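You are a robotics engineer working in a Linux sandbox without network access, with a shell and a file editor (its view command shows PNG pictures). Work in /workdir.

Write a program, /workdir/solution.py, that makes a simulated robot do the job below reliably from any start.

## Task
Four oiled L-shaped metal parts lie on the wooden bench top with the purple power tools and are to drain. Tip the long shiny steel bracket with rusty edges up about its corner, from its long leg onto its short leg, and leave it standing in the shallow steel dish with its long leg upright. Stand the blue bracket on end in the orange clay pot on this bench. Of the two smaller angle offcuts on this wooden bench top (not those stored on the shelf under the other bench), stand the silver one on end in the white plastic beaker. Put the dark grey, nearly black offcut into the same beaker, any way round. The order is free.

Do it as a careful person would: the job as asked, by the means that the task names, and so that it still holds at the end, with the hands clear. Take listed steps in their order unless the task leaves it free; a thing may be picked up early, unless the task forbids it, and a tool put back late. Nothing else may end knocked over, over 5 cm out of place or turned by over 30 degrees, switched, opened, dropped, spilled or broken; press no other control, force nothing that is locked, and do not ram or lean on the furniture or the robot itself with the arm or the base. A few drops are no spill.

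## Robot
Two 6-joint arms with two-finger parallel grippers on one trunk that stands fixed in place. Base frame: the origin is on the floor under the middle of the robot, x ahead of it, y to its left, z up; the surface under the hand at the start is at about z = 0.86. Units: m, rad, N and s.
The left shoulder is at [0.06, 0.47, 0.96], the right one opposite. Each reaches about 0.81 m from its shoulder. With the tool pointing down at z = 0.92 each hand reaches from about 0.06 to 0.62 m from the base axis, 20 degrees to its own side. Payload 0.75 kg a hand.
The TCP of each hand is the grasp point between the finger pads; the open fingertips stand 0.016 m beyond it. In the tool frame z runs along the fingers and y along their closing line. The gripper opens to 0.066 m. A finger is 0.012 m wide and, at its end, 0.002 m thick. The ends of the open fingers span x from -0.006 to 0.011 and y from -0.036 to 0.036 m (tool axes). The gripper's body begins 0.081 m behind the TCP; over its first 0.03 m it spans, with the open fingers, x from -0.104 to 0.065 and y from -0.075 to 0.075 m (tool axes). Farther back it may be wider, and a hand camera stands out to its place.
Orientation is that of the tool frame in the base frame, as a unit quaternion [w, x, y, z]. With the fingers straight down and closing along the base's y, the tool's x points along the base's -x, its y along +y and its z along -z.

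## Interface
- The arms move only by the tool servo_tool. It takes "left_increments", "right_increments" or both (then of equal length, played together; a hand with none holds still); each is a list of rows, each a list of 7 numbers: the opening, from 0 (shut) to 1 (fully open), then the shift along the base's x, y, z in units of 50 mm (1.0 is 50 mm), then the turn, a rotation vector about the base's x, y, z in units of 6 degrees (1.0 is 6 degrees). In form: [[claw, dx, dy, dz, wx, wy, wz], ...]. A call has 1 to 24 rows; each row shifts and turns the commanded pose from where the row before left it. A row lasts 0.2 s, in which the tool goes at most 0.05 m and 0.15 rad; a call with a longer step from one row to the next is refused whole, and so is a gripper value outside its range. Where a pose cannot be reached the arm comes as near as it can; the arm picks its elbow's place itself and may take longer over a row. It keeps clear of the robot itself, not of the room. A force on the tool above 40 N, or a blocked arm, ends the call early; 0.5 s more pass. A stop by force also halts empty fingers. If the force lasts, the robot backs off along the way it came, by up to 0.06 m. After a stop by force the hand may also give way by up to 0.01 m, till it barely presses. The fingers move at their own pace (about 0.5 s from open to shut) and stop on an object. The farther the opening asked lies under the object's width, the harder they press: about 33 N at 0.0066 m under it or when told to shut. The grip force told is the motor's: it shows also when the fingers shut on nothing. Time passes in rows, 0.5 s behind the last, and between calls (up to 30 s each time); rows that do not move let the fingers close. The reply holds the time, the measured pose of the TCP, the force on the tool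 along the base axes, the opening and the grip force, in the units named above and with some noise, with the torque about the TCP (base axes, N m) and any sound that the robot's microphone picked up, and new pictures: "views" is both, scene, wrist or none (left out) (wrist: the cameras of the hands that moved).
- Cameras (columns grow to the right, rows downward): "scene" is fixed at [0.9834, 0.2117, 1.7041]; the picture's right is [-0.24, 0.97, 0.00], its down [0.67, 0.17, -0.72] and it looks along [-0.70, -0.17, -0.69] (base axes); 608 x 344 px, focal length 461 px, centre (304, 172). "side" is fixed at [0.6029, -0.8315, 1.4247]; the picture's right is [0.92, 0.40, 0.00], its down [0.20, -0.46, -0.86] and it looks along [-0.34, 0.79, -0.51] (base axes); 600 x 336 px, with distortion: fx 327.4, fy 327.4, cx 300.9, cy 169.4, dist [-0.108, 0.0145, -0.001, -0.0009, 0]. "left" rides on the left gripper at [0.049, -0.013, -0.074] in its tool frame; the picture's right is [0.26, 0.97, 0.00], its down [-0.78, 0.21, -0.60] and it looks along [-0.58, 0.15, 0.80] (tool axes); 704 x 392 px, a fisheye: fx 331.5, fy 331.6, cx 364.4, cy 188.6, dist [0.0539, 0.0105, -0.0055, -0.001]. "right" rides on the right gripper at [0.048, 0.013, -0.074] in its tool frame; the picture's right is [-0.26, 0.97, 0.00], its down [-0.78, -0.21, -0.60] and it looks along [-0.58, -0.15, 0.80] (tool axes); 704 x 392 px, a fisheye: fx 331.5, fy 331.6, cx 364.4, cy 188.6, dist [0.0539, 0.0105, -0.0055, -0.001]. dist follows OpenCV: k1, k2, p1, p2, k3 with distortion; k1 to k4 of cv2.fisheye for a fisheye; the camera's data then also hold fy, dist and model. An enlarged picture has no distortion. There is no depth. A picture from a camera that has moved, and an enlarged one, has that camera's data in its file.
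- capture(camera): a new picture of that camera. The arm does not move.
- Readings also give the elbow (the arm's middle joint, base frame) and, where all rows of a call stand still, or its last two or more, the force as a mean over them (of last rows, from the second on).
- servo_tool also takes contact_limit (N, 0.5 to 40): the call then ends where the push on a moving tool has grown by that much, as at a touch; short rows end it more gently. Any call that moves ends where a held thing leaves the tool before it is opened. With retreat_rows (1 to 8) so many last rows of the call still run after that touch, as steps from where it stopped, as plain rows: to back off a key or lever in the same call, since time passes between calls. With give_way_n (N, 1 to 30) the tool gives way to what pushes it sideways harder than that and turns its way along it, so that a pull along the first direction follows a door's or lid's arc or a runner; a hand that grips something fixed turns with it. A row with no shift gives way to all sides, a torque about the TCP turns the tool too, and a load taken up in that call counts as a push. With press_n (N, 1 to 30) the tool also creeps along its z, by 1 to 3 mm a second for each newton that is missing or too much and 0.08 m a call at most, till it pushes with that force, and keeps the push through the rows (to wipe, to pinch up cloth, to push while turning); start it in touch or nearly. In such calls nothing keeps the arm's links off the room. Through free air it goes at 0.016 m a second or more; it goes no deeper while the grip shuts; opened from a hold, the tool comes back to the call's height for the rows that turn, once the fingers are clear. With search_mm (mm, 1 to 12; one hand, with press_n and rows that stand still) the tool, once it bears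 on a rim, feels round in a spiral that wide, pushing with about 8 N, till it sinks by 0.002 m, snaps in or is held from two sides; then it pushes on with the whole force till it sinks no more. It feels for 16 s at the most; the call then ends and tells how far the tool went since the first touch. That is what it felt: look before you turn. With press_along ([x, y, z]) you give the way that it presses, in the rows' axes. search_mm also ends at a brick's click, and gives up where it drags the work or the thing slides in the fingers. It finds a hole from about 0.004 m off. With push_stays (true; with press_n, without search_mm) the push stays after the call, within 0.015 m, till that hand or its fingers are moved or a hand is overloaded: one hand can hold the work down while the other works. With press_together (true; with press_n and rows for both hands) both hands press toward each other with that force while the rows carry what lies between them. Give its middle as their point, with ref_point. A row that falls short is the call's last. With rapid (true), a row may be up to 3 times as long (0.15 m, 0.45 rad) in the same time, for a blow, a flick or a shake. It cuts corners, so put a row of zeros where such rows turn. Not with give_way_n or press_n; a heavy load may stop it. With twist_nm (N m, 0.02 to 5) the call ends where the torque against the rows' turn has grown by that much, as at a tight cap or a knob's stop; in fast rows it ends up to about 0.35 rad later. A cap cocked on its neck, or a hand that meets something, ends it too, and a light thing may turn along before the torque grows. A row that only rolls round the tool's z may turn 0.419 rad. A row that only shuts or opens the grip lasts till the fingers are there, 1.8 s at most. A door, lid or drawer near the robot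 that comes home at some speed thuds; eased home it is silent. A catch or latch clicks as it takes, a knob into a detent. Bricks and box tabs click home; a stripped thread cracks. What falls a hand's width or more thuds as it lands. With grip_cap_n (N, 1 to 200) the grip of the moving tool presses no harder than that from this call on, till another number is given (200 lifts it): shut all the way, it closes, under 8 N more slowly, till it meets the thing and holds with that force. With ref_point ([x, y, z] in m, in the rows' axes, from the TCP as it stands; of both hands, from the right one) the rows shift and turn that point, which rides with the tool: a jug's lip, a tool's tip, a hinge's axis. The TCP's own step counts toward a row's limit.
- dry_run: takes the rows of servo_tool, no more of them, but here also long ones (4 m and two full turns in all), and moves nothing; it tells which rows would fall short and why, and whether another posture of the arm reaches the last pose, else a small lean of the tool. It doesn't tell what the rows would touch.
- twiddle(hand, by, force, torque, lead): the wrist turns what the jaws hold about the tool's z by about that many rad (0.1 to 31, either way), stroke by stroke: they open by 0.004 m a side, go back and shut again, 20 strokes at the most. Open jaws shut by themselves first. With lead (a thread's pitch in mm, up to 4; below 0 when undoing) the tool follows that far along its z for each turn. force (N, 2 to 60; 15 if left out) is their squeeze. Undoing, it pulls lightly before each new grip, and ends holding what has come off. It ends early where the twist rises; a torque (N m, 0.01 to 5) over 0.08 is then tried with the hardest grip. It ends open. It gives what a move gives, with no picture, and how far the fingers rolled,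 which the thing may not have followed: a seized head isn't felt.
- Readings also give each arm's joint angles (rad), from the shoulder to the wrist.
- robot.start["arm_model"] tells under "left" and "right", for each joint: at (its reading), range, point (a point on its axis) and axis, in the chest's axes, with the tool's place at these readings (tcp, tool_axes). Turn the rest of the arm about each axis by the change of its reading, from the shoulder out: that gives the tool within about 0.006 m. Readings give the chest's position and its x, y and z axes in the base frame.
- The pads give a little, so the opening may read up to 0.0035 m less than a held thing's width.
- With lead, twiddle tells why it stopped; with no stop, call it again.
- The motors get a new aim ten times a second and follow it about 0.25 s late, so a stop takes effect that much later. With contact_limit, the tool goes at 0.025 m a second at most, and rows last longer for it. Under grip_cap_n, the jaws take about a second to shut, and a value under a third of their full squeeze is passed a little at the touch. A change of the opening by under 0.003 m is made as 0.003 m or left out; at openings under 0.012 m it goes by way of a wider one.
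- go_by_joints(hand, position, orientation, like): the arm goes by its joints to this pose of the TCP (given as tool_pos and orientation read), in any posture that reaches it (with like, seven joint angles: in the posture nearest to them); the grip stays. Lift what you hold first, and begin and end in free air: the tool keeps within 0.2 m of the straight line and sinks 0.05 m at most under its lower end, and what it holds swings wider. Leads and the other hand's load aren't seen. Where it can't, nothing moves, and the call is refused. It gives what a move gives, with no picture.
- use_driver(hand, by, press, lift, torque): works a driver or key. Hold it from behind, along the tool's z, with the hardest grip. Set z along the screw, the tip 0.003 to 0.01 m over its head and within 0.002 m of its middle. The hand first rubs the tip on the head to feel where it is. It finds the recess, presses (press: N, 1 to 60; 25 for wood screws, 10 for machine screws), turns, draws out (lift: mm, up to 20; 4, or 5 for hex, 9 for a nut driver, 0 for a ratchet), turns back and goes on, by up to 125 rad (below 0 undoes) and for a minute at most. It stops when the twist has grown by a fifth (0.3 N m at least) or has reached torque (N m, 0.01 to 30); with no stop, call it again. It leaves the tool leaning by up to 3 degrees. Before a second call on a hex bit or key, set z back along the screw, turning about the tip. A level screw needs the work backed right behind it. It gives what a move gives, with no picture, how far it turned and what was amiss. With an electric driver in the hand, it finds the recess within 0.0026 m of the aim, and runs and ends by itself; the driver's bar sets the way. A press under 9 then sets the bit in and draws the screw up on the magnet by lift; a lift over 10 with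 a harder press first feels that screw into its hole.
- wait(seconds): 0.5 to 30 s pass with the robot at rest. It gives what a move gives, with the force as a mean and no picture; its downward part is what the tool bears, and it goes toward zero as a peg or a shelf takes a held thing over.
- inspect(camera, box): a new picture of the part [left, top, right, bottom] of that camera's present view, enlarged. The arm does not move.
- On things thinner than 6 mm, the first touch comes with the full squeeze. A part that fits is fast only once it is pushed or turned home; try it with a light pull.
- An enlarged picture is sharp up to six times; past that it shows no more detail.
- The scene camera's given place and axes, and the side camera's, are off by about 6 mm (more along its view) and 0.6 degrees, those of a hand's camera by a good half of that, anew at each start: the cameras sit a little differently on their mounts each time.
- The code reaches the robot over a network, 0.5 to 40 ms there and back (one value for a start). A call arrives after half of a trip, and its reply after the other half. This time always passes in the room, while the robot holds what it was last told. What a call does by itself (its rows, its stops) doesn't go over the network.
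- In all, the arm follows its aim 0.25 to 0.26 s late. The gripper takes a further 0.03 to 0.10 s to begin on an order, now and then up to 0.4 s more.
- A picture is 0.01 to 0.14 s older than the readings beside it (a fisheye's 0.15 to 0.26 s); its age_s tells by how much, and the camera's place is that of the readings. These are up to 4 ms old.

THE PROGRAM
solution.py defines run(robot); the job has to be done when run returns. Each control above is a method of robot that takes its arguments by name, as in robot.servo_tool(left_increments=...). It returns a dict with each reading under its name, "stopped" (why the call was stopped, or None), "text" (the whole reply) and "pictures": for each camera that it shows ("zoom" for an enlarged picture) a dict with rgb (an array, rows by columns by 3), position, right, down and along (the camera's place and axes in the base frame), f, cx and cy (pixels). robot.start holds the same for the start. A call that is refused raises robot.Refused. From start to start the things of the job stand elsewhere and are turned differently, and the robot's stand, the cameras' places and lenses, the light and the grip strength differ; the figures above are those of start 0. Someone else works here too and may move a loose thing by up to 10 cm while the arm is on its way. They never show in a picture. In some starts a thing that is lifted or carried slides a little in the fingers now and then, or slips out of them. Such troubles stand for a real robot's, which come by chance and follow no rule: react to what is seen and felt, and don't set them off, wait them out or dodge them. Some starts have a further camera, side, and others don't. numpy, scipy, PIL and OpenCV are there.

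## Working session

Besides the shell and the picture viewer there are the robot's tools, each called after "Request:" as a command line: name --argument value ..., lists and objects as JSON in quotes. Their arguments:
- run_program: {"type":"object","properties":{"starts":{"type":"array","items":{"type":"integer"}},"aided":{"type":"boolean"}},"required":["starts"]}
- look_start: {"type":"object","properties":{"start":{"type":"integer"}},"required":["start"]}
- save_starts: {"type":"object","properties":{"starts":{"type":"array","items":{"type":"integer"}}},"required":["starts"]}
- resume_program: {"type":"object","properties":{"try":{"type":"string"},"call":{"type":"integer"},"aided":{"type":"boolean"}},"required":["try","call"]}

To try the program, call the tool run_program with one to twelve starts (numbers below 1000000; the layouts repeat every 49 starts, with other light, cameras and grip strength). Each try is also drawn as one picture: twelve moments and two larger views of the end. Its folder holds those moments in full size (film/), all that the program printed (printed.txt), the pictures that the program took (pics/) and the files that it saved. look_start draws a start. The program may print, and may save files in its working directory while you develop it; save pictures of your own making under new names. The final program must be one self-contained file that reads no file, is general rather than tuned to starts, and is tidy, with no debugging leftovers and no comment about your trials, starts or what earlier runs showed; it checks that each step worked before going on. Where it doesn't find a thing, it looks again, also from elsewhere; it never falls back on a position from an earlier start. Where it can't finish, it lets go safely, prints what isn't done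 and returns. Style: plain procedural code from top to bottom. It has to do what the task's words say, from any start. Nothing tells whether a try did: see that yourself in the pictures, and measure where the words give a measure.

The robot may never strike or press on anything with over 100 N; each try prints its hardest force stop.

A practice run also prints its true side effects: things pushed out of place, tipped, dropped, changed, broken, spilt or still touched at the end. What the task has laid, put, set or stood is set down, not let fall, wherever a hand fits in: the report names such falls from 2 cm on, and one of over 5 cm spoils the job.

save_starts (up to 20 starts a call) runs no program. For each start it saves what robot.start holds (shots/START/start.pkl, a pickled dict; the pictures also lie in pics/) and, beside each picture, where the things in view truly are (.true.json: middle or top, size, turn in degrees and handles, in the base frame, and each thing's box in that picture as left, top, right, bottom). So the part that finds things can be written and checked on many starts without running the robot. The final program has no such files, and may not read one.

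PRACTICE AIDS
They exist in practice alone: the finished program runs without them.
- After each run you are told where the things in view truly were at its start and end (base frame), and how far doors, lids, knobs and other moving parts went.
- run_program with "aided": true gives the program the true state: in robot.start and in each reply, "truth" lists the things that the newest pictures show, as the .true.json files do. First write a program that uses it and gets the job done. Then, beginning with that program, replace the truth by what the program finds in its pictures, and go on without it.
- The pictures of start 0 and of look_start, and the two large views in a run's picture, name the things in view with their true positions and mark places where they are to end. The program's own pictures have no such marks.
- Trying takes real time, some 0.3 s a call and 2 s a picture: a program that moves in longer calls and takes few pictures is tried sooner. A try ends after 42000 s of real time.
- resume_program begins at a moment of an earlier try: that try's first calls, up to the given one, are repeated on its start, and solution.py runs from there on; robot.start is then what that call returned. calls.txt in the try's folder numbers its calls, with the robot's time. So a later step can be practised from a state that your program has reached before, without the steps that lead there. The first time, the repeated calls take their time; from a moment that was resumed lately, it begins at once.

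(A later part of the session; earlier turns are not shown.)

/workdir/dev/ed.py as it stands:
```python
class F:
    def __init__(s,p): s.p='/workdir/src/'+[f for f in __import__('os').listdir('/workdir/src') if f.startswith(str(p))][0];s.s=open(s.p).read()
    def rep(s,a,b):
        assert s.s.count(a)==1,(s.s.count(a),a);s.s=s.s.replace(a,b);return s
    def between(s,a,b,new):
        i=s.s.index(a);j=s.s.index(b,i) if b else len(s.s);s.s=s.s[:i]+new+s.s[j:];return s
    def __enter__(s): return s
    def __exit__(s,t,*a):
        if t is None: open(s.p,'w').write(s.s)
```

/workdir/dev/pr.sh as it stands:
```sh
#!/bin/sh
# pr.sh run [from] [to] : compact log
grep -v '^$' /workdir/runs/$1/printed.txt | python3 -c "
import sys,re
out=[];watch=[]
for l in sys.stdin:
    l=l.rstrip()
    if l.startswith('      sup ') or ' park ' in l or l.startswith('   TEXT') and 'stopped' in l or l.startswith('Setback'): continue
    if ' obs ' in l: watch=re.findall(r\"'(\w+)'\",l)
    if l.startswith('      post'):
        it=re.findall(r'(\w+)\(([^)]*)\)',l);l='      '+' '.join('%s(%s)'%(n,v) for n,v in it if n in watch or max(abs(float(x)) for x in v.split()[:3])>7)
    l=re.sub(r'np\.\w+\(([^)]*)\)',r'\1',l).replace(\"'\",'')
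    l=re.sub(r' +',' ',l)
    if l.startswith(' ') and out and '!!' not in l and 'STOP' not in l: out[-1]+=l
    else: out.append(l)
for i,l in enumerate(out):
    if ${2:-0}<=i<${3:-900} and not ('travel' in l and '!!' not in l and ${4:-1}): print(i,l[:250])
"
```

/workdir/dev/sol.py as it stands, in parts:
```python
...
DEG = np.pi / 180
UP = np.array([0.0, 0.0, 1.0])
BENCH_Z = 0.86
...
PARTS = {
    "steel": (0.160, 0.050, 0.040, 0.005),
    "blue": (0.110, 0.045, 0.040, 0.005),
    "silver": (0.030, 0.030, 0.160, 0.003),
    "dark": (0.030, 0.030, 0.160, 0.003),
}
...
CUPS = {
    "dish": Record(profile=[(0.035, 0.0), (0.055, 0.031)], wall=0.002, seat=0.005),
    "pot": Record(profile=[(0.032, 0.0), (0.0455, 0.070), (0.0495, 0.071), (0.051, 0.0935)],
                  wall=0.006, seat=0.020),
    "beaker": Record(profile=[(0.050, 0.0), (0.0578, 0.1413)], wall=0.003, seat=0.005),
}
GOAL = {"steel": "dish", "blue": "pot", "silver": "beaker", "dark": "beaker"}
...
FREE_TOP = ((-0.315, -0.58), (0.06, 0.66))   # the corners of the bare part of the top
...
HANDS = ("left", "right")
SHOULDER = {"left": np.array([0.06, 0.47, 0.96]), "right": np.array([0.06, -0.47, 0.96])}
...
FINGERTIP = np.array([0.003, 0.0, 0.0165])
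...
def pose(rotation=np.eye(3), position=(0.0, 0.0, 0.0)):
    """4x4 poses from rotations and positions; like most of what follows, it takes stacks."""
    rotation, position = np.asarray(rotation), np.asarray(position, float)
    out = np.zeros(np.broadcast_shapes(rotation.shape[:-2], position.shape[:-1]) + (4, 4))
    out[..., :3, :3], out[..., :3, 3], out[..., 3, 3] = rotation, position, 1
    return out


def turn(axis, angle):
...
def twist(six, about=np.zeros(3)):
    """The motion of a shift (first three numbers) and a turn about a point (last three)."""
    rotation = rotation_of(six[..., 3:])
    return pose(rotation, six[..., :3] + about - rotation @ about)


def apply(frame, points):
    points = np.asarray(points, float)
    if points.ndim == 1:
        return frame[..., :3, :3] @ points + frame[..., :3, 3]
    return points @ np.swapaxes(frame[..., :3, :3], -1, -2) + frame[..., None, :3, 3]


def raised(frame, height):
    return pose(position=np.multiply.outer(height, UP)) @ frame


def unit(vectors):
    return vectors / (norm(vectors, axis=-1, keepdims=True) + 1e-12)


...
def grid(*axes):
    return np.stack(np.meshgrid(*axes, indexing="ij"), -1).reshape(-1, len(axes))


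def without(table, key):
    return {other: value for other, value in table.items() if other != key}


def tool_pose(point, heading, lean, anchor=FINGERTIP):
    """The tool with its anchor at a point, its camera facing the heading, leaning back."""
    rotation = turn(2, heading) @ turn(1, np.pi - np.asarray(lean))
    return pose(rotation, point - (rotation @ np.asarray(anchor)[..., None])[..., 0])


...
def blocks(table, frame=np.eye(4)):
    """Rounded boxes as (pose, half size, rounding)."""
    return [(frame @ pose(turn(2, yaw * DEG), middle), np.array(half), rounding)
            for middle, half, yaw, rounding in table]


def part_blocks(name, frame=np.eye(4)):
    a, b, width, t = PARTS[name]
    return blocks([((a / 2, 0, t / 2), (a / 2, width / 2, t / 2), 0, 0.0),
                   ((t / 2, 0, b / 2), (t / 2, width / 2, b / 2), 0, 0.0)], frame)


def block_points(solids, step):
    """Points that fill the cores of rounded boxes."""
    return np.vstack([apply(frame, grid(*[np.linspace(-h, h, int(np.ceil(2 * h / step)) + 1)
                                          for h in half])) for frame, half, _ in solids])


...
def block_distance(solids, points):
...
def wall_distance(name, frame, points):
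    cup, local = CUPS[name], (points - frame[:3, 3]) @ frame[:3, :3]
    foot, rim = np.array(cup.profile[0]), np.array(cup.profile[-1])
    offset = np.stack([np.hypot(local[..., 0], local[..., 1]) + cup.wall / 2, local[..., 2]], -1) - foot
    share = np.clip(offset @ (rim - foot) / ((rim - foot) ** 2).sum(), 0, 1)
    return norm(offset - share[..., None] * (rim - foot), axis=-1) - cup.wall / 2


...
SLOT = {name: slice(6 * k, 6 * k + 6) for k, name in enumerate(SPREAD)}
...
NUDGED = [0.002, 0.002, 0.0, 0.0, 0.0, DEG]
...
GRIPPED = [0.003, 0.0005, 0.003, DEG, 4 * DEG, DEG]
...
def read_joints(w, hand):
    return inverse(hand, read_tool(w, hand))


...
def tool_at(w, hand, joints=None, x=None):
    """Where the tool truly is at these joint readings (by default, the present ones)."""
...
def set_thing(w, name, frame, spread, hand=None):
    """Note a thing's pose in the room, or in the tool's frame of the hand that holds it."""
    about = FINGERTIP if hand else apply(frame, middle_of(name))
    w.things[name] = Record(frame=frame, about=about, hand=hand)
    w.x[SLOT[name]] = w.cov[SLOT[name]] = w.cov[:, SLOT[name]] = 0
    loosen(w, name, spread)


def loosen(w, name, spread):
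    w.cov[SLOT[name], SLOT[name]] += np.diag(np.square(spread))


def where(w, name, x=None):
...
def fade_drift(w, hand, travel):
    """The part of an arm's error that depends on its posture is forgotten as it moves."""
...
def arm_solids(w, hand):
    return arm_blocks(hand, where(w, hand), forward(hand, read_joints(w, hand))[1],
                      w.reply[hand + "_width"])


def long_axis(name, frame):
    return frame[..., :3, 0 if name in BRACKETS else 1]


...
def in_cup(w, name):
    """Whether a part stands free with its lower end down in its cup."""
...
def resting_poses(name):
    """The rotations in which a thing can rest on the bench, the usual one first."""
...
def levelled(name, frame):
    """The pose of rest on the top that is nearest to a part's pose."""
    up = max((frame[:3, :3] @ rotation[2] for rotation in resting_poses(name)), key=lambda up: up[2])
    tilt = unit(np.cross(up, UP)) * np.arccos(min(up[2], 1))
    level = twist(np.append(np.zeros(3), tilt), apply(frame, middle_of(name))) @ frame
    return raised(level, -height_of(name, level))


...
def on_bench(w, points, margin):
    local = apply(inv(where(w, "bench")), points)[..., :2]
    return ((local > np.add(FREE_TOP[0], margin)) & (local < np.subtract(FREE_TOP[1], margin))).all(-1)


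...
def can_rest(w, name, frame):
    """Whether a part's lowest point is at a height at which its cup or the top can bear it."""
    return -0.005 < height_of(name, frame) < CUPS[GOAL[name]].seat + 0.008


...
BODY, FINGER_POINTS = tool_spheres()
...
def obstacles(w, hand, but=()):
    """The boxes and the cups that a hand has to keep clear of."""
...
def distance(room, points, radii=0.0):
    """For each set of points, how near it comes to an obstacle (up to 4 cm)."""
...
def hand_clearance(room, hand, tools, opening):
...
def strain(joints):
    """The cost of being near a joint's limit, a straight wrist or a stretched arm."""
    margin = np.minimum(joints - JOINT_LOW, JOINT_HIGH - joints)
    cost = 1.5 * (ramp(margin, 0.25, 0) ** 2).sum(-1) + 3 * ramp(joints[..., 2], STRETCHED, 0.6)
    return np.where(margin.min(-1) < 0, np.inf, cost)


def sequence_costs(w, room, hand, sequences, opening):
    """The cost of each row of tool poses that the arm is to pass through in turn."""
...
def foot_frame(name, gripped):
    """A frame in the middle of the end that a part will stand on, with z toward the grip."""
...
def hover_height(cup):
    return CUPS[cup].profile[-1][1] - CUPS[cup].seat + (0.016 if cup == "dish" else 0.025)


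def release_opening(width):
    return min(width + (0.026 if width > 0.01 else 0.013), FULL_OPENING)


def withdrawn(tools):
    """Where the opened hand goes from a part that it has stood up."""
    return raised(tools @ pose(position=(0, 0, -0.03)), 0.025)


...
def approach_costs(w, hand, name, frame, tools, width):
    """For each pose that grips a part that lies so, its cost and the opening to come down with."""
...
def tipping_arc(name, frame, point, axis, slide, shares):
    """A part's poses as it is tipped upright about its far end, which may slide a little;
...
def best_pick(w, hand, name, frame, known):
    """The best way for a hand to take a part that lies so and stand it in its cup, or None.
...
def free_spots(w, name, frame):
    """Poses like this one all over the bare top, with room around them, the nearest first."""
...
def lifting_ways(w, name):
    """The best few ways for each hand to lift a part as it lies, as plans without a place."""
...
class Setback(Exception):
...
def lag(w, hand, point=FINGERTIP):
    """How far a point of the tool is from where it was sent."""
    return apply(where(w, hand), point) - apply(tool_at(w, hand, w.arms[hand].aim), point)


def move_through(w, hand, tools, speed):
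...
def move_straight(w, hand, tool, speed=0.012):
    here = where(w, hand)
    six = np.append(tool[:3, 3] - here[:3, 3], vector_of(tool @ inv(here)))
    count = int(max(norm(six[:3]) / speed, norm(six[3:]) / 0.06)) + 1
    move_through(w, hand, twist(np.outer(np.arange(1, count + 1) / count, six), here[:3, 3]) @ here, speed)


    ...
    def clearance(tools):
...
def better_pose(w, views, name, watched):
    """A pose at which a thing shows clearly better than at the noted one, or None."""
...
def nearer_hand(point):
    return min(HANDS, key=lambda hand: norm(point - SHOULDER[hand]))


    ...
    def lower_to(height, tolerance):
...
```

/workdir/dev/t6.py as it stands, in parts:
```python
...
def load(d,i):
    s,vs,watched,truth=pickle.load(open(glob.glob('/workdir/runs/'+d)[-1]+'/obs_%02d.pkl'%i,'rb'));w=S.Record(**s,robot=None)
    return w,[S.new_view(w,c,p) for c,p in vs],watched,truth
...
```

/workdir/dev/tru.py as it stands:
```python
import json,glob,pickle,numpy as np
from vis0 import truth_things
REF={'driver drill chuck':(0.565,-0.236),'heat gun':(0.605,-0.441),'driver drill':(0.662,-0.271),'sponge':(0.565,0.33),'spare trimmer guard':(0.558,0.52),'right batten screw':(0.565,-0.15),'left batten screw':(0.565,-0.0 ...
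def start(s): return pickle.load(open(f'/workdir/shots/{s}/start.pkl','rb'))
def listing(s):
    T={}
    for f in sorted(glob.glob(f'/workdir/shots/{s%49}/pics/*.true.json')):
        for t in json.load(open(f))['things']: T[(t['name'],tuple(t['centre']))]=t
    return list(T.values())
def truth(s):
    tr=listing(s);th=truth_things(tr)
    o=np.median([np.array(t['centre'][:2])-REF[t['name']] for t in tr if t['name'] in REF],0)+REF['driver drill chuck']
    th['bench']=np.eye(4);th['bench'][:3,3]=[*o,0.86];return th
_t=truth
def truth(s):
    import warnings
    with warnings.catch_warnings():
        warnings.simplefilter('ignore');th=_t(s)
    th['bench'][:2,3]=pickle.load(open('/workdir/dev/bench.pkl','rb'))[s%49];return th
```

```bash
cd /workdir/dev; cp sol.py sol_020.py; cp -r ../src ../dev/src_020; cat > tidy1.py <<'E'
from ed import F
with F(1) as f:
    f.rep('''        solids += blocks([(((x0 + x1) / 2, side * (opening + y0 + y1) / 2, z),
                           ((x1 - x0) / 2, (y1 - y0) / 2, 0.005), 0, 0.0) for side in (-1, 1)], tool)
''','''        x, y, half = (x0 + x1) / 2, (opening + y0 + y1) / 2, ((x1 - x0) / 2, (y1 - y0) / 2, 0.005)
        solids += blocks([((x, side * y, z), half, 0, 0.0) for side in (-1, 1)], tool)
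''')
    f.rep('''    offset = np.stack([np.hypot(local[..., 0], local[..., 1]) + cup.wall / 2, local[..., 2]], -1) - foot
''','''    radius = np.hypot(local[..., 0], local[..., 1]) + cup.wall / 2
    offset = np.stack([radius, local[..., 2]], -1) - foot
''')
    f.rep('''    return ((square > 0) & (t * norm(ray, axis=1) > 0.004) & (t < 1) & (z > 0) & (z < height)).any(0)
''','''    between = (t * norm(ray, axis=1) > 0.004) & (t < 1)
    return ((square > 0) & between & (z > 0) & (z < height)).any(0)
''')
with F(2) as f:
    f.rep('''    base, drift = twist(w.x[SLOT[hand + " base"]], SHOULDER[hand]), twist(w.x[SLOT[hand + " drift"]])
''','''    base = twist(w.x[SLOT[hand + " base"]], SHOULDER[hand])
    drift = twist(w.x[SLOT[hand + " drift"]])
''')
with F(3) as f:
    f.rep('''            rows += [(start + (end - start) * (k + 0.5) / n, (end - start) / n, *faces) for k in range(n)]
''','''            piece = (end - start) / n
            rows += [(start + piece * (k + 0.5), piece, *faces) for k in range(n)]
''')
    f.rep('''    rows = []
    for start, end, count in zip(corners, corners[1:], (16, 8, 16)):
''','''    rows, inside = [], corners.mean(0) + (0, 0.01, 0)
    for start, end, count in zip(corners, corners[1:], (16, 8, 16)):
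''')
    f.rep("corners.mean(0) + (0, 0.01, 0) - point) for point in points]","inside - point) for point in points]")
    f.rep('''    quality = here / (here + 12) * (0.15 + inside) * (1 - 0.6 * outside) * (here >= before) * (here > after)
''','''    peak = (here >= before) & (here > after)
    quality = here / (here + 12) * (0.15 + inside) * (1 - 0.6 * outside) * peak
''')
    f.rep('''    return offsets[best[1]] + np.clip(0.25 * (before[best] - after[best]) / bend, -0.5, 0.5), quality[best]
''','''    fraction = np.clip(0.25 * (before[best] - after[best]) / bend, -0.5, 0.5)
    return offsets[best[1]] + fraction, quality[best]
''')
    f.rep('''        across = [np.einsum("ni,nij->nj", line.normals[::2], flow) for line, flow in zip(lines, flows)]
        strength, directions = np.linalg.eigh(sum((a.T @ a / len(a) for a in across), np.zeros_like(root)))
''','''        effect = np.zeros_like(root)
        for line, flow in zip(lines, flows):
            across = np.einsum("ni,nij->nj", line.normals[::2], flow)
            effect += across.T @ across / len(across)
        strength, directions = np.linalg.eigh(effect)
''')
    f.rep('''            soft, out = cv2.GaussianBlur(line.colour, (0, 0), gap * 0.7), gap * line.normals[::2, None]
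''','''            soft = cv2.GaussianBlur(line.colour, (0, 0), gap * 0.7)
            out = gap * line.normals[::2, None]
''')
    f.rep('''                weight = line.weight * quality * (quality > 0.1) / (1 + (miss / (0.4 * radius)) ** 2) ** 2
''','''                doubt = (1 + (miss / (0.4 * radius)) ** 2) ** 2
                weight = line.weight * quality * (quality > 0.1) / doubt
''')
    f.rep('''                pull += soften @ ((slope.T * weight) @ offset + normal @ line.motion @ (start - mean))
''','''                pull += soften @ ((slope.T * weight) @ offset
                                  + normal @ line.motion @ (start - mean))
''')
    f.rep('''    up = max((frame[:3, :3] @ rotation[2] for rotation in resting_poses(name)), key=lambda up: up[2])
''','''    ups = np.array([frame[:3, :3] @ rotation[2] for rotation in resting_poses(name)])
    up = ups[ups[:, 2].argmax()]
''')
    f.rep('''            ring += [apply(frame, grid(along, [-0.042, 0.042], [0.0])),
                     apply(frame, grid([-half[0] - 0.025, half[0] + 0.025], [-0.015, 0, 0.015], [0.0]))]
''','''            beyond = half[0] + 0.025
            ring += [apply(frame, grid(along, [-0.042, 0.042], [0.0])),
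                     apply(frame, grid([-beyond, beyond], [-0.015, 0, 0.015], [0.0]))]
''')
    f.rep('''        inside = [0.8 * r0 * circle + 0.01 * UP, (r1 - 0.006) * circle + rim, 0.5 * r1 * circle + rim]
        return np.eye(4), np.vstack(inside), np.vstack([(r1 + 0.01) * circle + rim, (r1 + 0.005) * circle])
''','''        inside = [0.8 * r0 * circle + 0.01 * UP, (r1 - 0.006) * circle + rim,
                  0.5 * r1 * circle + rim]
        ring = [(r1 + 0.01) * circle + rim, (r1 + 0.005) * circle]
        return np.eye(4), np.vstack(inside), np.vstack(ring)
''')
    f.rep('''    return ((local > np.add(FREE_TOP[0], margin)) & (local < np.subtract(FREE_TOP[1], margin))).all(-1)
''','''    return ((local - margin > FREE_TOP[0]) & (local + margin < FREE_TOP[1])).all(-1)
''')
    f.rep('''    gaps = np.min([distance(others, np.stack([points, points * (1, 1, 0) + (BENCH_Z + 0.002) * UP], 1))]
''','''    footprint = points * (1, 1, 0) + (BENCH_Z + 0.002) * UP
    gaps = np.min([distance(others, np.stack([points, footprint], 1))]
''')
    f.rep("def can_rest(w, name, frame):","def can_rest(_, name, frame):")
with F(4) as f:
    f.rep('''            solids += [(frame, half, rounding + 0.02) for frame, half, rounding in arm_solids(w, other)]
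''','''            solids += [(frame, half, rounding + 0.02)
                       for frame, half, rounding in arm_solids(w, other)]
''')
    f.rep('''    solids += [solid for name in names if name in PARTS for solid in part_blocks(name, where(w, name))]
''','''    for name in names:
        if name in PARTS:
            solids += part_blocks(name, where(w, name))
''')
    f.rep('''            best[near] = np.minimum(best[near], (block_distance([solid], points[near]) - radii).min(-1))
''','''            gaps = block_distance([solid], points[near]) - radii
            best[near] = np.minimum(best[near], gaps.min(-1))
''')
    f.rep('''            best[near] = np.minimum(best[near], (wall_distance(name, frame, points[near]) - radii).min(-1))
''','''            gaps = wall_distance(name, frame, points[near]) - radii
            best[near] = np.minimum(best[near], gaps.min(-1))
''')
    f.rep('''    fingers, body = apply(tools, np.vstack([finger, finger * (1, -1, 1)])), apply(tools, BODY[:, :3])
''','''    fingers = apply(tools, np.vstack([finger, finger * (1, -1, 1)]))
    body = apply(tools, BODY[:, :3])
''')
    f.rep('''    return np.min([distance(room, fingers), distance(room, body, BODY[:, 3]), distance(room, forearm, 0.042),
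''','''    return np.min([distance(room, fingers), distance(room, body, BODY[:, 3]),
                   distance(room, forearm, 0.042),
''')
    f.rep('''            clearance[live] = np.minimum(clearance[live], hand_clearance(room, hand, sequences[live, k], opening))
''','''            gaps = hand_clearance(room, hand, sequences[live, k], opening)
            clearance[live] = np.minimum(clearance[live], gaps)
''')
    f.rep('''    fit = np.min([distance(room, apply(raised(parts, h), PART_POINTS[name])) for h in (0, lift / 2, lift)], 0)
''','''    fit = np.min([distance(room, apply(raised(parts, height), PART_POINTS[name]))
                  for height in (0, lift / 2, lift)], 0)
''')
    f.rep('''        sequences = np.stack([raised(tools, lift), raised(tools, lift / 2), tools, withdrawn(tools)], 1)
        costs[good] += sequence_costs(w, obstacles(w, None, [name]), hand, sequences, release_opening(width))
''','''        stages = [raised(tools, lift), raised(tools, lift / 2), tools, withdrawn(tools)]
        costs[good] += sequence_costs(w, obstacles(w, None, [name]), hand, np.stack(stages, 1),
                                      release_opening(width))
''')
    f.rep('''    offsets = 0.021 * turn(2, np.arange(8) * np.pi / 4)[..., 0] if cup == "beaker" else np.zeros((1, 3))
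''','''    offsets = np.zeros((1, 3))
    if cup == "beaker":   # two parts share it
        offsets = 0.021 * turn(2, np.arange(8) * np.pi / 4)[..., 0]
''')
    f.rep('''                lean, share, short = grid(np.arange(-50, 51, 5) * DEG, [-0.25, 0, 0.25], [0, 0.005, 0.01]).T
''','''                lean, share, short = grid(np.arange(-50, 51, 5) * DEG, [-0.25, 0, 0.25],
                                          [0, 0.005, 0.01]).T
''')
    f.rep('''        return [((a - inset, 0, t / 2), axis, across, cost) for inset, cost in ((0.024, 0.0), (0.016, 0.8))]
''','''        return [((a - inset, 0, t / 2), axis, across, cost)
                for inset, cost in ((0.024, 0.0), (0.016, 0.8))]
''')
    f.rep('''        return [((a / 2, end * (width / 2 - 0.014), a / 2), unit(np.array([1, 0, -1])), a * np.sqrt(2), 0.0)
                for end in (-1, 1)]
''','''        axis, across = unit(np.array([1, 0, -1])), a * np.sqrt(2)
        return [((a / 2, end * (width / 2 - 0.014), a / 2), axis, across, 0.0) for end in (-1, 1)]
''')
    f.rep('''    along, axis = frame[:3, :3] @ foot_frame(name, point)[:3, 2], unit(frame[:3, :3] @ axis * (1, 1, 0))
''','''    along = frame[:3, :3] @ foot_frame(name, point)[:3, 2]
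    axis = unit(frame[:3, :3] @ axis * (1, 1, 0))
''')
    f.rep('''            parts, angles, ahead = tipping_arc(name, frame, point, axis, slide, np.linspace(0, 1, 7))
''','''            parts, angles, ahead = tipping_arc(name, frame, point, axis, slide, np.arange(7) / 6)
''')
    f.rep('''            gaps = distance(room, apply(np.concatenate([parts[2:], raised(parts[-1:], 0.02)]), PART_POINTS[name]))
''','''            swept = np.concatenate([parts[2:], raised(parts[-1:], 0.02)])
            gaps = distance(room, apply(swept, PART_POINTS[name]))
''')
    f.rep('''                i, j = np.nonzero((costs < (best.cost if best else np.inf)) & (swivel > -5 * DEG)
                                  & (swivel < angles[-1] + DEG) & (np.abs(leans) < 51 * DEG)[:, None])
''','''                possible = (swivel > -5 * DEG) & (swivel < angles[-1] + DEG)
                possible &= (np.abs(leans) < 51 * DEG)[:, None]
                i, j = np.nonzero(possible & (costs < cost_of(best)))
''')
    f.rep('''                                  grip=inv(frame) @ tools[k, 0], opening=openings[i[k]], point=point, axis=axis,
                                  slide=slide, facing=facing, first=leans[i[k]], last=leans[j[k]])
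''','''                                  grip=inv(frame) @ tools[k, 0], opening=openings[i[k]],
                                  point=point, axis=axis, slide=slide, facing=facing,
                                  first=leans[i[k]], last=leans[j[k]])
''')
    f.s=f.s.replace("(best.cost if best else np.inf)","cost_of(best)")
    f.rep('''def best_tipping(''','''def cost_of(plan):
    return plan.cost if plan else np.inf


def cheapest(plans):
    return min(plans, key=cost_of, default=None)


def best_tipping(''')
    f.rep('''def cheapest(plans):
    return min((plan for plan in plans if plan), key=lambda plan: plan.cost, default=None)


''','')
    f.rep('''    if max(norm(place[:2, 3] - SHOULDER[hand][:2]) for place in (frame, where(w, GOAL[name]))) > 0.82:
        return None
''','''    places = np.array([frame, where(w, GOAL[name])])[:, :2, 3]
    if norm(places - SHOULDER[hand][:2], axis=1).max() > 0.82:
        return None
''')
    f.rep('''    x, y, yaw = grid(np.arange(x0 + 0.03, x1, 0.03), np.arange(y0 + 0.18, y1 - 0.05, 0.035), np.arange(-180, 180, 20) * DEG).T
    middle = apply(frame, middle_of(name)) * (1, 1, 0)
''','''    x, y, yaw = grid(np.arange(x0 + 0.03, x1, 0.03), np.arange(y0 + 0.18, y1 - 0.05, 0.035),
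                     np.arange(-180, 180, 20) * DEG).T
    middle = apply(frame, middle_of(name)) * (1, 1, 0)
''')
    f.rep('''    good = on_bench(w, apply(spots, block_points(part_blocks(name), 1)), 0.012).all(1) & (effort < 2)
    good[good] = distance(obstacles(w, None, [name]), apply(spots[good], PART_POINTS[name][::2])) > 0.022
''','''    good = on_bench(w, apply(spots, CORNERS[name]), 0.012).all(1) & (effort < 2)
    gaps = distance(obstacles(w, None, [name]), apply(spots[good], PART_POINTS[name][::2]))
    good[good] = gaps > 0.022
''')
    f.rep('''    ways, (spots, effort) = lifting_ways(w, name), free_spots(w, name, levelled(name, where(w, name)))
''','''    ways = lifting_ways(w, name)
    spots, effort = free_spots(w, name, levelled(name, where(w, name)))
''')
    f.rep('''            if np.isfinite(lay[j, k]) and (not best or cost < best.cost):
                cost += approach_costs(w, way.hand, name, spots[k], spots[k:k + 1] @ way.grip, way.width)[0][0]
''','''            if np.isfinite(lay[j, k]) and cost < cost_of(best):
                cost += laying_cost(w, way, spots[k], way.grip)
''')
    f.rep('''def best_shift(''','''def laying_cost(w, plan, spot, grip):
    return approach_costs(w, plan.hand, plan.name, spot, (spot @ grip)[None], plan.width)[0][0]


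def best_shift(''')
    f.rep('''                cost = effort[k] + approach_costs(w, hand, name, spots[k], spots[k:k + 1] @ grip, width)[0][0]
''','''                cost = effort[k] + laying_cost(w, plan, spots[k], grip)
''')
    f.rep('''    hand, name, width = plan.hand, plan.name, plan.width
    wanted''','''    hand, name = plan.hand, plan.name
    wanted''')
    f.rep('''    best = cheapest(best_pick(w, hand, name, where(w, name), known) for name in names for hand in HANDS)
    if best and best.cost < 5:
''','''    best = cheapest(best_pick(w, hand, name, where(w, name), known)
                    for name in names for hand in HANDS)
    if cost_of(best) < 5:
''')
    f.rep("return shift if shift and (not best or shift.cost + 1.5 < best.cost) else best","return shift if cost_of(shift) + 1.5 < cost_of(best) else best")
    f.rep('''PART_POINTS = {name: block_points(part_blocks(name), 0.011) for name in PARTS}
PART_POINTS = {name: points[np.unique(np.round(points / 0.006), axis=0, return_index=True)[1]]
               for name, points in PART_POINTS.items()}
''','')
with F(1) as f:
    f.rep('''def middle_of(name):''','''def part_points(name):
    points = block_points(part_blocks(name), 0.011)
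    return points[np.unique(np.round(points / 0.006), axis=0, return_index=True)[1]]


PART_POINTS = {name: part_points(name) for name in PARTS}
CORNERS = {name: block_points(part_blocks(name), 1) for name in PARTS}


def middle_of(name):''')
for k in (2,3,4):
    with F(k) as f: f.s=f.s.replace("block_points(part_blocks(name), 1)","CORNERS[name]")
with F(5) as f:
    f.rep('''    fine = np.vstack([np.linspace(a, b, 12, endpoint=False) for a, b in zip(path, path[1:])] + [path[-1]])
''','''    legs = [np.linspace(a, b, 12, endpoint=False) for a, b in zip(path, path[1:])]
    fine = np.vstack(legs + [path[-1]])
''')
    f.rep('''    move_through(w, hand, twist(np.outer(np.arange(1, count + 1) / count, six), here[:3, 3]) @ here, speed)
''','''    shares = np.arange(1, count + 1) / count
    move_through(w, hand, twist(np.outer(shares, six), here[:3, 3]) @ here, speed)
''')
    f.rep('''        gaps = np.minimum(hand_clearance(room, hand, tools, opening), apply(tools, FINGERTIP)[:, 2] - BENCH_Z)
''','''        gaps = np.minimum(hand_clearance(room, hand, tools, opening),
                          apply(tools, FINGERTIP)[:, 2] - BENCH_Z)
''')
    f.rep('''        nodes += w.random.standard_normal((count, 6)) * w.random.random((count, 1)) * (0.3, 0.3, 0.3, 0.5, 0.4, 0.5)
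''','''        scatter = w.random.standard_normal((count, 6)) * w.random.random((count, 1))
        nodes += scatter * (0.3, 0.3, 0.3, 0.5, 0.4, 0.5)
''')
    f.rep('''def middle(w, name):
    return apply(where(w, name), middle_of(name) + (CUPS[name].profile[-1][1] / 2 * UP if name in CUPS else 0))
''','''def place_of(w, name):
    point = CUPS[name].profile[-1][1] / 2 * UP if name in CUPS else middle_of(name)
    return apply(where(w, name), point)
''')
    f.rep("middle(w, watched[0])","place_of(w, watched[0])")
    f.rep('''            lengthwise = 0.006 * np.abs(long_axis(name, where(w, name))) * (1, 1, 0) * (name in PARTS)
            loosen(w, name, NUDGED + np.append(lengthwise, np.zeros(3)))
''','''            lengthwise = np.abs(long_axis(name, where(w, name))) * (1, 1, 0) * (name in PARTS)
            loosen(w, name, NUDGED + np.append(0.006 * lengthwise, np.zeros(3)))
''')
    f.rep('''    poses = {name: better_pose(w, views, name, name in watched) for name in without(w.things, "bench")}
''','''    poses = {name: better_pose(w, views, name, name in watched)
             for name in without(w.things, "bench")}
''')
    f.rep('''    heading, lean, height = grid(np.arange(-180, 180, 15) * DEG, np.arange(-20, 51, 10) * DEG, [1.10, 1.14, 1.18]).T
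''','''    heading, lean, height = grid(np.arange(-180, 180, 15) * DEG, np.arange(-20, 51, 10) * DEG,
                                 [1.10, 1.14, 1.18]).T
''')
    f.rep('''    costs = strain(joints) + 12 * norm(eye - point, axis=1) + 0.25 * np.abs(joints - read_joints(w, hand)).sum(1)
''','''    costs = (strain(joints) + 12 * norm(eye - point, axis=1)
             + 0.25 * np.abs(joints - read_joints(w, hand)).sum(1))
''')
    f.rep('''                move_straight(w, hand, tool_pose((0.33, np.copysign(y, SHOULDER[hand][1]), 1.2), 0.0, 0.8))
''','''                lookout = (0.33, np.copysign(y, SHOULDER[hand][1]), 1.2)
                move_straight(w, hand, tool_pose(lookout, 0.0, 0.8))
''')
    f.between("def lag(","def move_through(","")
    f.s=f.s.replace("take_up=","with_slack=").replace("if take_up:","if with_slack:")
with F(2) as f:
    f.rep("def fade_drift(w, hand, travel):","def fade_drift(w, hand, moved):").rep("np.exp(-travel / 0.5)","np.exp(-moved / 0.5)")
with F(6) as f:
    f.rep('''        set_thing(w, name, inv(tools[rows]) @ pose(position=-down * UP) @ parts[rows], GRIPPED, hand)
''','''        set_thing(w, name, inv(tools[rows]) @ raised(parts[rows], -down), GRIPPED, hand)
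''')
    f.rep('''    for _ in range(3):
        lower_to(hover_height(cup) - 0.006, 0.002)
''','''    hover = hover_height(cup) - 0.006
    for _ in range(3):
        lower_to(hover, 0.002)
''')
    f.rep("stood, hover_height(cup) - 0.006), where(w, name), name)","stood, hover), where(w, name), name)")
    f.rep('''    return [name for name in PARTS if name in w.things and GOAL[name] in w.things and not in_cup(w, name)]
''','''    return [name for name in PARTS
            if name in w.things and GOAL[name] in w.things and not in_cup(w, name)]
''')
    f.rep("nearer_hand(middle(w, cup))","nearer_hand(place_of(w, cup))")
E
python tidy1.py && sh build.sh && python unused.py | grep -v shadows; awk 'length>100{print FILENAME":"FNR":"$0}' ../src/*.py; grep -n "S\.middle(\|S\.lag(\|[^_a-z]middle(w" *.py | grep -v "^sol\|tidy1"; cat regress.py cmp3.py plan49.py
```

```text
unused def run
devrun.py:25:        F=S.where(w,n);c=S.apply(F,S.middle_of(n)) if n in S.PARTS else S.middle(w,n)
devrun.py:51:                print('      off',np.round((S.apply(S.where(w,h),P)-S.apply(T,P))*1000,1),'lag',np.round(S.lag(w,h,P)*1000,1),'w %.4f'%w.reply[h+'_width'],'F',w.reply[h+'_wrist_force'],'calls->',R.n)
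q15.py:5:    p=S.project(v.picture,S.apply(S.inv(S.camera_at(w,v)),S.middle(w,'steel'))).astype(int)
q21.py:6:for n in w.things: print(n,S.middle(w,n) if n!='bench' else '',S.where(w,n)[:3,1],S.support(w,V,n))
q21.py:8:for n in w.things: print(n,S.middle(w,n) if n!='bench' else '',S.where(w,n)[:3,1],S.support(w,V,n))
# replay logged observations with a module: python regress.py module 'glob' filtername out
import sys,glob,os,importlib,pickle,numpy as np,re
S=importlib.import_module(sys.argv[1]);sys.modules['sol']=S
import devrun
res={}
for run in sorted(glob.glob('/workdir/runs/'+sys.argv[2]+'_start*')):
    for f in sorted(glob.glob(run+'/obs_*.pkl')):
        s,vs,wa,tr=pickle.load(open(f,'rb'))
        if not wa or (sys.argv[3]!='all' and sys.argv[3] not in wa): continue
        w=S.Record(**s,robot=None);V=[S.new_view(w,c,p) for c,p in vs];moved=[]
        if not hasattr(S,'_bp'): S._bp=S.better_pose
        def bp(w,views,name,watched):
            r=S._bp(w,views,name,watched)
            if r is not None: moved.append(name)
            return r
        S.better_pose=bp
        try: S.observe(w,V,wa)
        except S.Setback as e: moved.append('GONE')
        res[os.path.basename(run),int(f[-6:-4])]=dict(moved=moved,sup={n:S.support(w,V,n) for n in wa if n in w.things},err=devrun.errs(w,tr),state={n:'held' if w.things[n].hand else 'cup' if n in S.PARTS and S.in_cup(w,n) else 'free' for n in wa if n in w.things})
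pickle.dump(res,open(sys.argv[4],'wb'))
import pickle,sys,numpy as np,re
A,B=[pickle.load(open(f,'rb')) for f in sys.argv[1:3]]
def parse(r):
    return {m[0]:(np.array(m[1:4],float),m[4]) for m in re.findall(r'(\w+)\((\S+) (\S+) ([-\d]+)([^)]*)\)',r['err'])}
def e(r,n):
    P=parse(r)
    if n not in P: return np.nan
    ref=[v[0] for k,v in P.items() if k in('pot','beaker','dish')]
    d=P[n][0]-(np.median(ref,0) if ref else 0)
    t=re.search(r't(\d+)/(\d+)',P[n][1]);return np.linalg.norm(d)+(abs(int(t[1])-int(t[2])) if t else 0)
for n in('steel','blue','silver','dark'):
  for st in('free','held','cup'):
    ks=[k for k in A if k in B and A[k]['state'].get(n)==st and B[k]['state'].get(n)==st]
    print(n,st,len(ks),*[('sup',np.percentile([R[k]['sup'][n][1] for k in ks],[0,5,50]).round(2).tolist(),'err',np.nanpercentile([e(R[k],n) for k in ks],[50,90,97,100]).round(1).tolist(),'mv',sum(n in R[k]['moved'] for k in ks)) for R in(A,B)],sep=' ')
for k in A:
    if k in B and A[k]['moved']!=B[k]['moved']: print(k,A[k]['state'],A[k]['moved'],B[k]['moved'],[[round(e(R[k],n),0) for n in A[k]['state'] if n not in('pot','dish','beaker')] for R in(A,B)])
from viz import *
import tru,time
def world(s):
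    st=tru.start(s);w=S.new_world(Fake(st))
    for n,T in tru.truth(s).items(): S.set_thing(w,n,T,[0]*6)
    return w
def sim(s,w=None):
    w=w or world(s)
    left=list(S.PARTS);out=[];t=time.time()
    for k in range(10):
        if not left: break
        p=S.next_plan(w,left)
        if not p: out.append('NONE:'+','.join(left));break
        if p.kind=='shift': S.set_thing(w,p.name,p.spot,[0]*6);out.append('SHIFT %s %s %.1f'%(p.name,p.hand[0],p.cost));continue
        if p.kind=='tip':
            F=S.where(w,p.name);parts,an,ah=S.tipping_arc(p.name,F,p.point,p.axis,p.slide,[0,1.]);T=S.tipping_tools(S.apply(parts,p.point),an,ah,p.facing,p.first,p.last)[-1];g=S.inv(parts[-1])@T
            d='f%d %d>%d s%d'%(p.facing,round(p.first/S.DEG),round(p.last/S.DEG),p.slide*100)
        else: g=p.grip;d='l%d'%round(np.degrees(np.arccos(-p.grip[2,2])))
        c,stood=S.placings(w,p.hand,p.name,g[None],p.width)
        if not np.isfinite(c[0]): out.append('NOPLACE '+p.name);break
        S.set_thing(w,p.name,S.where(w,S.GOAL[p.name])@stood[0],[0]*6);left.remove(p.name);out.append('%s %s %.1f/%.1f %s'%(p.name,p.hand[0],p.cost,c[0],d))
    print(s,'%.0fs'%(time.time()-t),' | '.join(out),flush=True);return w
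if __name__=='__main__':
    for s in eval(sys.argv[1]): sim(s)
```

```bash
cd /workdir/dev; export OMP_NUM_THREADS=1 OPENBLAS_NUM_THREADS=1; python - <<'E'
s=open('devrun.py').read()
s=s.replace("S.middle(w,n)","S.apply(F,(0,0,S.CUPS[n].profile[-1][1]/2))").replace("S.lag(w,h,P)","(S.apply(S.where(w,h),P)-S.apply(S.tool_at(w,h,w.arms[h].aim),P))")
open('devrun.py','w').write(s)
E
(python plan49.py 'range(0,25)' > /tmp/p1.txt 2>&1 &  python plan49.py 'range(25,49)' > /tmp/p2.txt 2>&1; wait); cat /tmp/p1.txt /tmp/p2.txt | cut -c1-200
```

```text
0 42s steel r 0.7/0.3 f1 40>-30 s0 | dark l 3.9/0.4 l30 | silver r 5.1/1.9 l30 | SHIFT blue r 8.4 | SHIFT blue r 4.9 | blue l 4.5/0.8 f-1 -40>-40 s0
1 37s silver l 2.3/0.3 l45 | SHIFT steel r 2.2 | steel r 0.8/0.3 f1 10>-40 s0 | SHIFT dark r 4.2 | dark l 2.7/0.7 l45 | SHIFT blue r 6.7 | blue l 2.8/1.0 f1 -30>-50 s0
2 28s dark l 3.8/1.4 l30 | steel r 3.9/1.8 f-1 30>40 s0 | SHIFT silver r 4.1 | silver l 2.8/0.8 l50 | SHIFT blue r 3.7 | blue l 2.8/0.7 f1 30>20 s0
3 5s steel r 1.8/0.3 f1 -20>-50 s0 | silver l 2.3/0.4 l45 | dark l 2.6/0.7 l45 | SHIFT blue r 5.6 | blue l 2.9/0.8 f-1 -40>-30 s0
4 26s dark l 2.3/0.4 l45 | SHIFT steel r 2.7 | steel r 0.8/0.3 f1 20>-40 s0 | SHIFT blue l 3.5 | blue l 1.8/0.7 f1 50>20 s0 | SHIFT silver l 4.1 | silver l 2.7/0.7 l45
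5 25s dark l 3.7/1.3 l30 | silver l 4.5/1.1 l30 | SHIFT steel r 2.2 | steel r 0.8/0.3 f1 20>-40 s0 | SHIFT blue l 4.3 | blue l 3.2/0.9 f1 -30>-50 s0
6 15s blue l 3.0/0.7 f1 0>-30 s0 | SHIFT steel r 2.1 | steel r 0.8/0.2 f1 10>-40 s0 | SHIFT dark l 3.6 | dark l 2.3/0.4 l45 | SHIFT silver l 3.9 | silver l 2.6/0.6 l45
7 11s dark l 2.3/0.4 l40 | silver l 3.5/1.3 l35 | SHIFT steel r 2.4 | steel r 0.9/0.1 f1 50>10 s0 | SHIFT blue l 5.5 | blue l 2.3/0.8 f1 50>20 s0
8 11s dark l 2.3/0.3 l45 | silver l 2.6/0.7 l50 | SHIFT steel r 4.0 | steel r 1.2/0.3 f1 -10>-40 s0 | SHIFT blue l 6.5 | blue l 1.8/0.9 f1 -10>-40 s0
9 4s blue l 1.5/1.0 f1 10>-40 s0 | dark l 2.3/0.3 l45 | silver l 3.9/1.7 l35 | SHIFT steel l 5.5 | steel r 1.6/0.2 f1 30>10 s0
10 8s dark l 2.3/0.4 l45 | silver l 2.8/0.5 l50 | SHIFT steel r 2.1 | steel r 1.0/0.3 f1 0>-40 s0 | SHIFT blue l 3.4 | blue l 2.0/0.9 f1 -20>-50 s0
11 24s steel r 2.3/0.3 f-1 -40>-30 s0 | SHIFT silver l 3.9 | silver l 2.4/0.4 l40 | SHIFT dark r 4.6 | dark l 2.5/0.6 l45 | SHIFT blue l 6.2 | blue l 4.2/2.5 f1 -20>-60 s0
12 30s SHIFT steel r 2.2 | steel r 0.8/0.1 f1 40>-10 s0 | SHIFT blue l 3.0 | blue l 1.7/0.2 f1 20>-20 s0 | SHIFT dark r 3.6 | dark l 2.4/0.4 l40 | SHIFT silver l 3.9 | silver l 2.6/0.6 l45
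13 36s steel r 1.6/0.2 f-1 -30>-10 s0 | dark l 3.5/0.5 l35 | SHIFT silver r 3.8 | silver l 2.6/0.6 l50 | SHIFT blue r 3.6 | blue l 2.9/0.8 f-1 -40>-30 s0
14 8s silver l 2.3/0.3 l40 | dark l 3.4/1.2 l35 | steel r 3.9/0.1 f1 0>0 s0 | SHIFT blue l 2.9 | blue l 2.1/0.9 f1 -20>-50 s0
15 6s steel r 1.3/0.3 f1 10>-20 s0 | silver l 2.3/0.3 l45 | dark l 2.5/0.6 l45 | SHIFT blue l 2.3 | blue l 1.4/1.1 f1 10>-40 s0
16 19s SHIFT steel r 2.4 | steel r 0.8/0.3 f1 20>-40 s0 | SHIFT blue l 3.6 | blue l 1.9/0.3 f1 20>-30 s0 | SHIFT silver l 3.8 | silver l 2.3/0.3 l45 | SHIFT dark l 4.0 | dark l 2.6/0.7 l50
17 13s silver l 2.8/0.6 l35 | steel r 0.9/0.3 f1 10>-40 s0 | SHIFT blue r 3.5 | blue l 2.4/0.7 f1 30>10 s0 | SHIFT dark l 4.0 | dark l 2.6/0.6 l45
18 11s dark l 2.3/0.4 l40 | silver l 4.3/1.2 l30 | SHIFT steel r 2.2 | steel r 0.9/0.3 f1 20>-30 s0 | SHIFT blue l 2.6 | blue l 1.7/0.9 f1 -10>-40 s0
19 16s silver l 2.7/0.5 l35 | dark l 4.5/1.2 l30 | SHIFT steel r 7.4 | steel r 2.5/0.3 f1 -20>-50 s0 | SHIFT blue l 6.2 | blue l 4.1/0.8 f-1 -40>-40 s0
20 15s steel r 0.7/0.1 f1 40>-10 s0 | SHIFT blue l 2.7 | blue l 1.3/1.0 f1 20>-40 s0 | SHIFT dark l 3.5 | dark l 2.3/0.4 l45 | SHIFT silver r 4.0 | silver l 2.7/0.7 l50
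21 5s steel r 1.0/0.3 f1 0>-40 s0 | silver l 2.3/0.3 l40 | dark l 3.5/1.3 l35 | SHIFT blue l 1.9 | blue l 1.2/1.0 f1 30>-40 s0
22 5s steel r 1.5/0.2 f1 -20>-50 s0 | silver l 2.3/0.4 l40 | dark l 3.8/1.4 l35 | SHIFT blue l 2.3 | blue l 1.5/0.8 f1 10>-30 s0
23 14s dark l 2.2/0.3 l45 | silver l 2.8/0.4 l50 | SHIFT steel r 2.0 | steel r 0.9/0.2 f1 0>-40 s0 | SHIFT blue l 3.1 | blue l 2.1/0.7 f1 50>20 s0
24 7s steel r 1.9/0.2 f-1 -30>-10 s0 | dark l 2.3/0.3 l45 | silver l 4.1/1.0 l30 | SHIFT blue l 2.7 | blue l 1.7/1.0 f1 0>-40 s0
25 16s SHIFT steel r 2.3 | steel r 1.1/0.2 f1 -10>-40 s0 | SHIFT silver l 3.5 | silver l 2.3/0.3 l45 | SHIFT blue l 3.8 | blue l 2.4/0.9 f-1 -40>-20 s0 | SHIFT dark l 4.3 | dark l 2.6/0.7 l50
26 24s SHIFT steel r 3.5 | steel r 1.0/0.3 f1 0>-40 s0 | SHIFT silver l 3.6 | silver l 2.3/0.4 l40 | SHIFT dark l 4.0 | dark l 2.7/0.7 l45 | SHIFT blue l 3.8 | blue l 2.5/0.8 f1 -30>-50 s0
27 12s steel r 1.0/0.1 f-1 -40>-10 s0 | silver l 4.0/1.4 l30 | SHIFT blue l 2.3 | blue l 1.9/0.3 f1 -10>-40 s0 | SHIFT dark l 3.8 | dark l 2.6/0.7 l45
28 11s dark l 2.3/0.4 l45 | silver l 2.7/0.8 l50 | SHIFT blue l 2.4 | blue l 1.6/1.0 f1 0>-40 s0 | SHIFT steel l 5.6 | steel r 1.5/0.3 f1 -20>-50 s0
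29 17s steel r 0.8/1.2 f1 40>-20 s0 | SHIFT blue l 1.7 | blue l 1.4/0.7 f1 10>-30 s0 | SHIFT dark r 3.8 | dark l 2.3/0.4 l45 | SHIFT silver r 3.9 | silver l 2.5/0.4 l50
30 6s silver l 2.8/0.6 l35 | dark l 3.4/0.5 l50 | steel r 4.4/1.8 f-1 40>50 s0 | SHIFT blue l 5.0 | blue l 1.8/0.8 f1 50>20 s0
31 25s steel r 1.2/0.3 f1 -10>-40 s0 | SHIFT dark r 4.1 | dark l 2.3/0.4 l40 | SHIFT silver l 4.0 | silver l 2.5/0.5 l45 | SHIFT blue r 4.9 | blue l 1.7/0.7 f1 50>20 s0
32 2s dark l 2.3/0.3 l40 | silver l 3.5/1.3 l35 | steel r 3.9/1.8 f-1 30>50 s0 | blue l 4.1/2.3 f-1 20>40 s0
33 16s silver l 2.3/0.3 l40 | SHIFT steel r 3.5 | steel r 0.9/0.4 f1 20>-40 s0 | SHIFT dark l 3.9 | dark l 2.6/0.6 l45 | SHIFT blue l 4.7 | blue l 1.9/0.9 f1 -10>-40 s0
34 31s SHIFT steel r 1.8 | steel r 0.6/0.2 f1 30>-40 s0 | SHIFT blue l 2.8 | blue l 1.5/0.7 f1 40>-10 s0 | SHIFT dark l 3.5 | dark l 2.3/0.4 l45 | SHIFT silver l 3.9 | silver l 2.5/0.6 l45
35 9s steel r 1.5/0.1 f1 20>0 s0 | silver l 2.3/0.4 l45 | dark l 2.5/0.5 l45 | SHIFT blue l 3.1 | blue l 1.8/0.2 f1 50>10 s0
36 14s steel r 0.7/0.2 f1 30>-40 s0 | SHIFT blue l 2.5 | blue l 1.1/1.0 f1 40>-40 s0 | SHIFT silver r 3.8 | silver l 2.3/0.4 l45 | SHIFT dark r 4.4 | dark l 2.7/0.8 l40
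37 26s SHIFT steel r 2.6 | steel r 0.9/0.2 f1 50>0 s0 | SHIFT blue r 3.6 | blue r 2.2/2.8 f1 20>-60 s0 | SHIFT dark r 3.8 | dark l 2.3/0.4 l45 | SHIFT silver r 4.1 | silver l 2.7/0.7 l45
38 37s dark l 2.3/0.4 l45 | SHIFT steel r 2.1 | steel r 1.0/0.3 f1 0>-40 s0 | SHIFT silver r 3.9 | silver l 2.6/0.7 l40 | SHIFT blue r 2.6 | blue l 2.1/0.9 f1 -20>-50 s0
39 16s dark l 2.4/0.4 l40 | SHIFT silver l 4.0 | silver l 2.7/0.8 l45 | SHIFT blue l 4.3 | blue l 2.3/0.8 f1 40>20 s0 | SHIFT steel r 5.3 | steel r 1.2/0.3 f1 -10>-40 s0
40 14s silver l 2.3/0.4 l40 | SHIFT steel r 1.9 | steel r 0.8/0.3 f1 20>-40 s0 | SHIFT dark l 4.1 | dark l 2.6/0.6 l45 | SHIFT blue r 3.4 | blue l 2.4/0.8 f1 -30>-50 s0
41 11s steel r 4.1/1.8 f-1 40>50 s0 | SHIFT silver l 3.9 | silver l 2.3/0.4 l45 | SHIFT blue l 4.0 | blue l 2.7/1.1 f1 -20>-50 s0 | SHIFT dark l 4.2 | dark l 2.8/0.8 l45
42 11s steel r 1.7/0.2 f-1 -40>-20 s0 | dark l 2.3/0.4 l40 | SHIFT silver l 3.9 | silver l 2.6/0.7 l50 | SHIFT blue l 4.4 | blue l 2.8/0.7 f1 -10>-20 s0
43 6s steel r 1.6/0.2 f-1 -40>-20 s0 | dark l 2.3/0.4 l45 | silver l 4.1/1.8 l35 | SHIFT blue l 2.1 | blue l 1.5/0.8 f1 20>-30 s0
44 12s steel r 0.9/0.3 f1 0>-40 s0 | SHIFT blue l 3.2 | blue l 1.2/1.1 f1 40>-40 s0 | SHIFT silver r 3.7 | silver l 2.3/0.3 l45 | SHIFT dark l 4.2 | dark l 2.7/0.7 l45
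45 17s SHIFT blue l 3.6 | blue l 1.8/0.7 f1 50>20 s0 | SHIFT steel r 2.5 | steel r 0.8/0.1 f1 40>0 s0 | SHIFT dark l 4.0 | dark l 2.3/0.4 l40 | SHIFT silver l 3.9 | silver l 2.6/0.7 l50
46 5s steel r 2.1/0.3 f1 -20>-50 s0 | dark l 2.3/0.3 l45 | silver l 2.8/0.8 l40 | SHIFT blue l 1.9 | blue l 1.2/1.0 f1 30>-40 s0
47 7s silver l 2.2/0.3 l45 | steel r 3.3/0.3 f-1 -40>-40 s0 | SHIFT blue l 3.1 | blue l 2.2/0.7 f1 40>20 s0 | SHIFT dark l 4.0 | dark l 2.6/0.6 l45
48 23s SHIFT steel r 2.0 | steel r 0.8/0.3 f1 20>-40 s0 | SHIFT blue l 2.8 | blue l 1.4/1.0 f1 10>-40 s0 | SHIFT silver r 3.5 | silver l 2.4/0.4 l40 | SHIFT dark r 3.8 | dark l 2.5/0.6 l45
```

```bash
cd /workdir; python - <<'E'
import json
o=json.load(open('dev/opt.json'));o['mode']='full';o['noside']=3;json.dump(o,open('dev/opt.json','w'))
E
cat solution.py; cat dev/sum.sh; du -sh runs; df -h /workdir | tail -1
```

```text
import sys; sys.path.insert(0,'/workdir/dev')
from devrun import run
#!/bin/sh
# compact summary of runs: sh dev/sum.sh 016
for d in /workdir/runs/$1_start*; do b=$(basename $d); echo "== $b"; sh /workdir/dev/pr.sh $b 0 3000 | grep -E 'NOSIDE|STOP|!!|\] pick|MOVED|Not done|END|TEXT|Trace|Error' | sed -E 's/ (pot|beaker|dish|silver|dark|blue|steel)\([^)]*\)//g; s/the commanded pose.*//; s/ cpu [0-9.]+//' | cut -c1-130 | awk '/\] pick/{printf "%s:%s %s %s %s; ",$1,$5,$6,substr($7,1,1),$8; p=1; next}{if(p)print ""; p=0; print}'; done
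11G	runs
/dev/vda        252G   13G   70G  15% /
```

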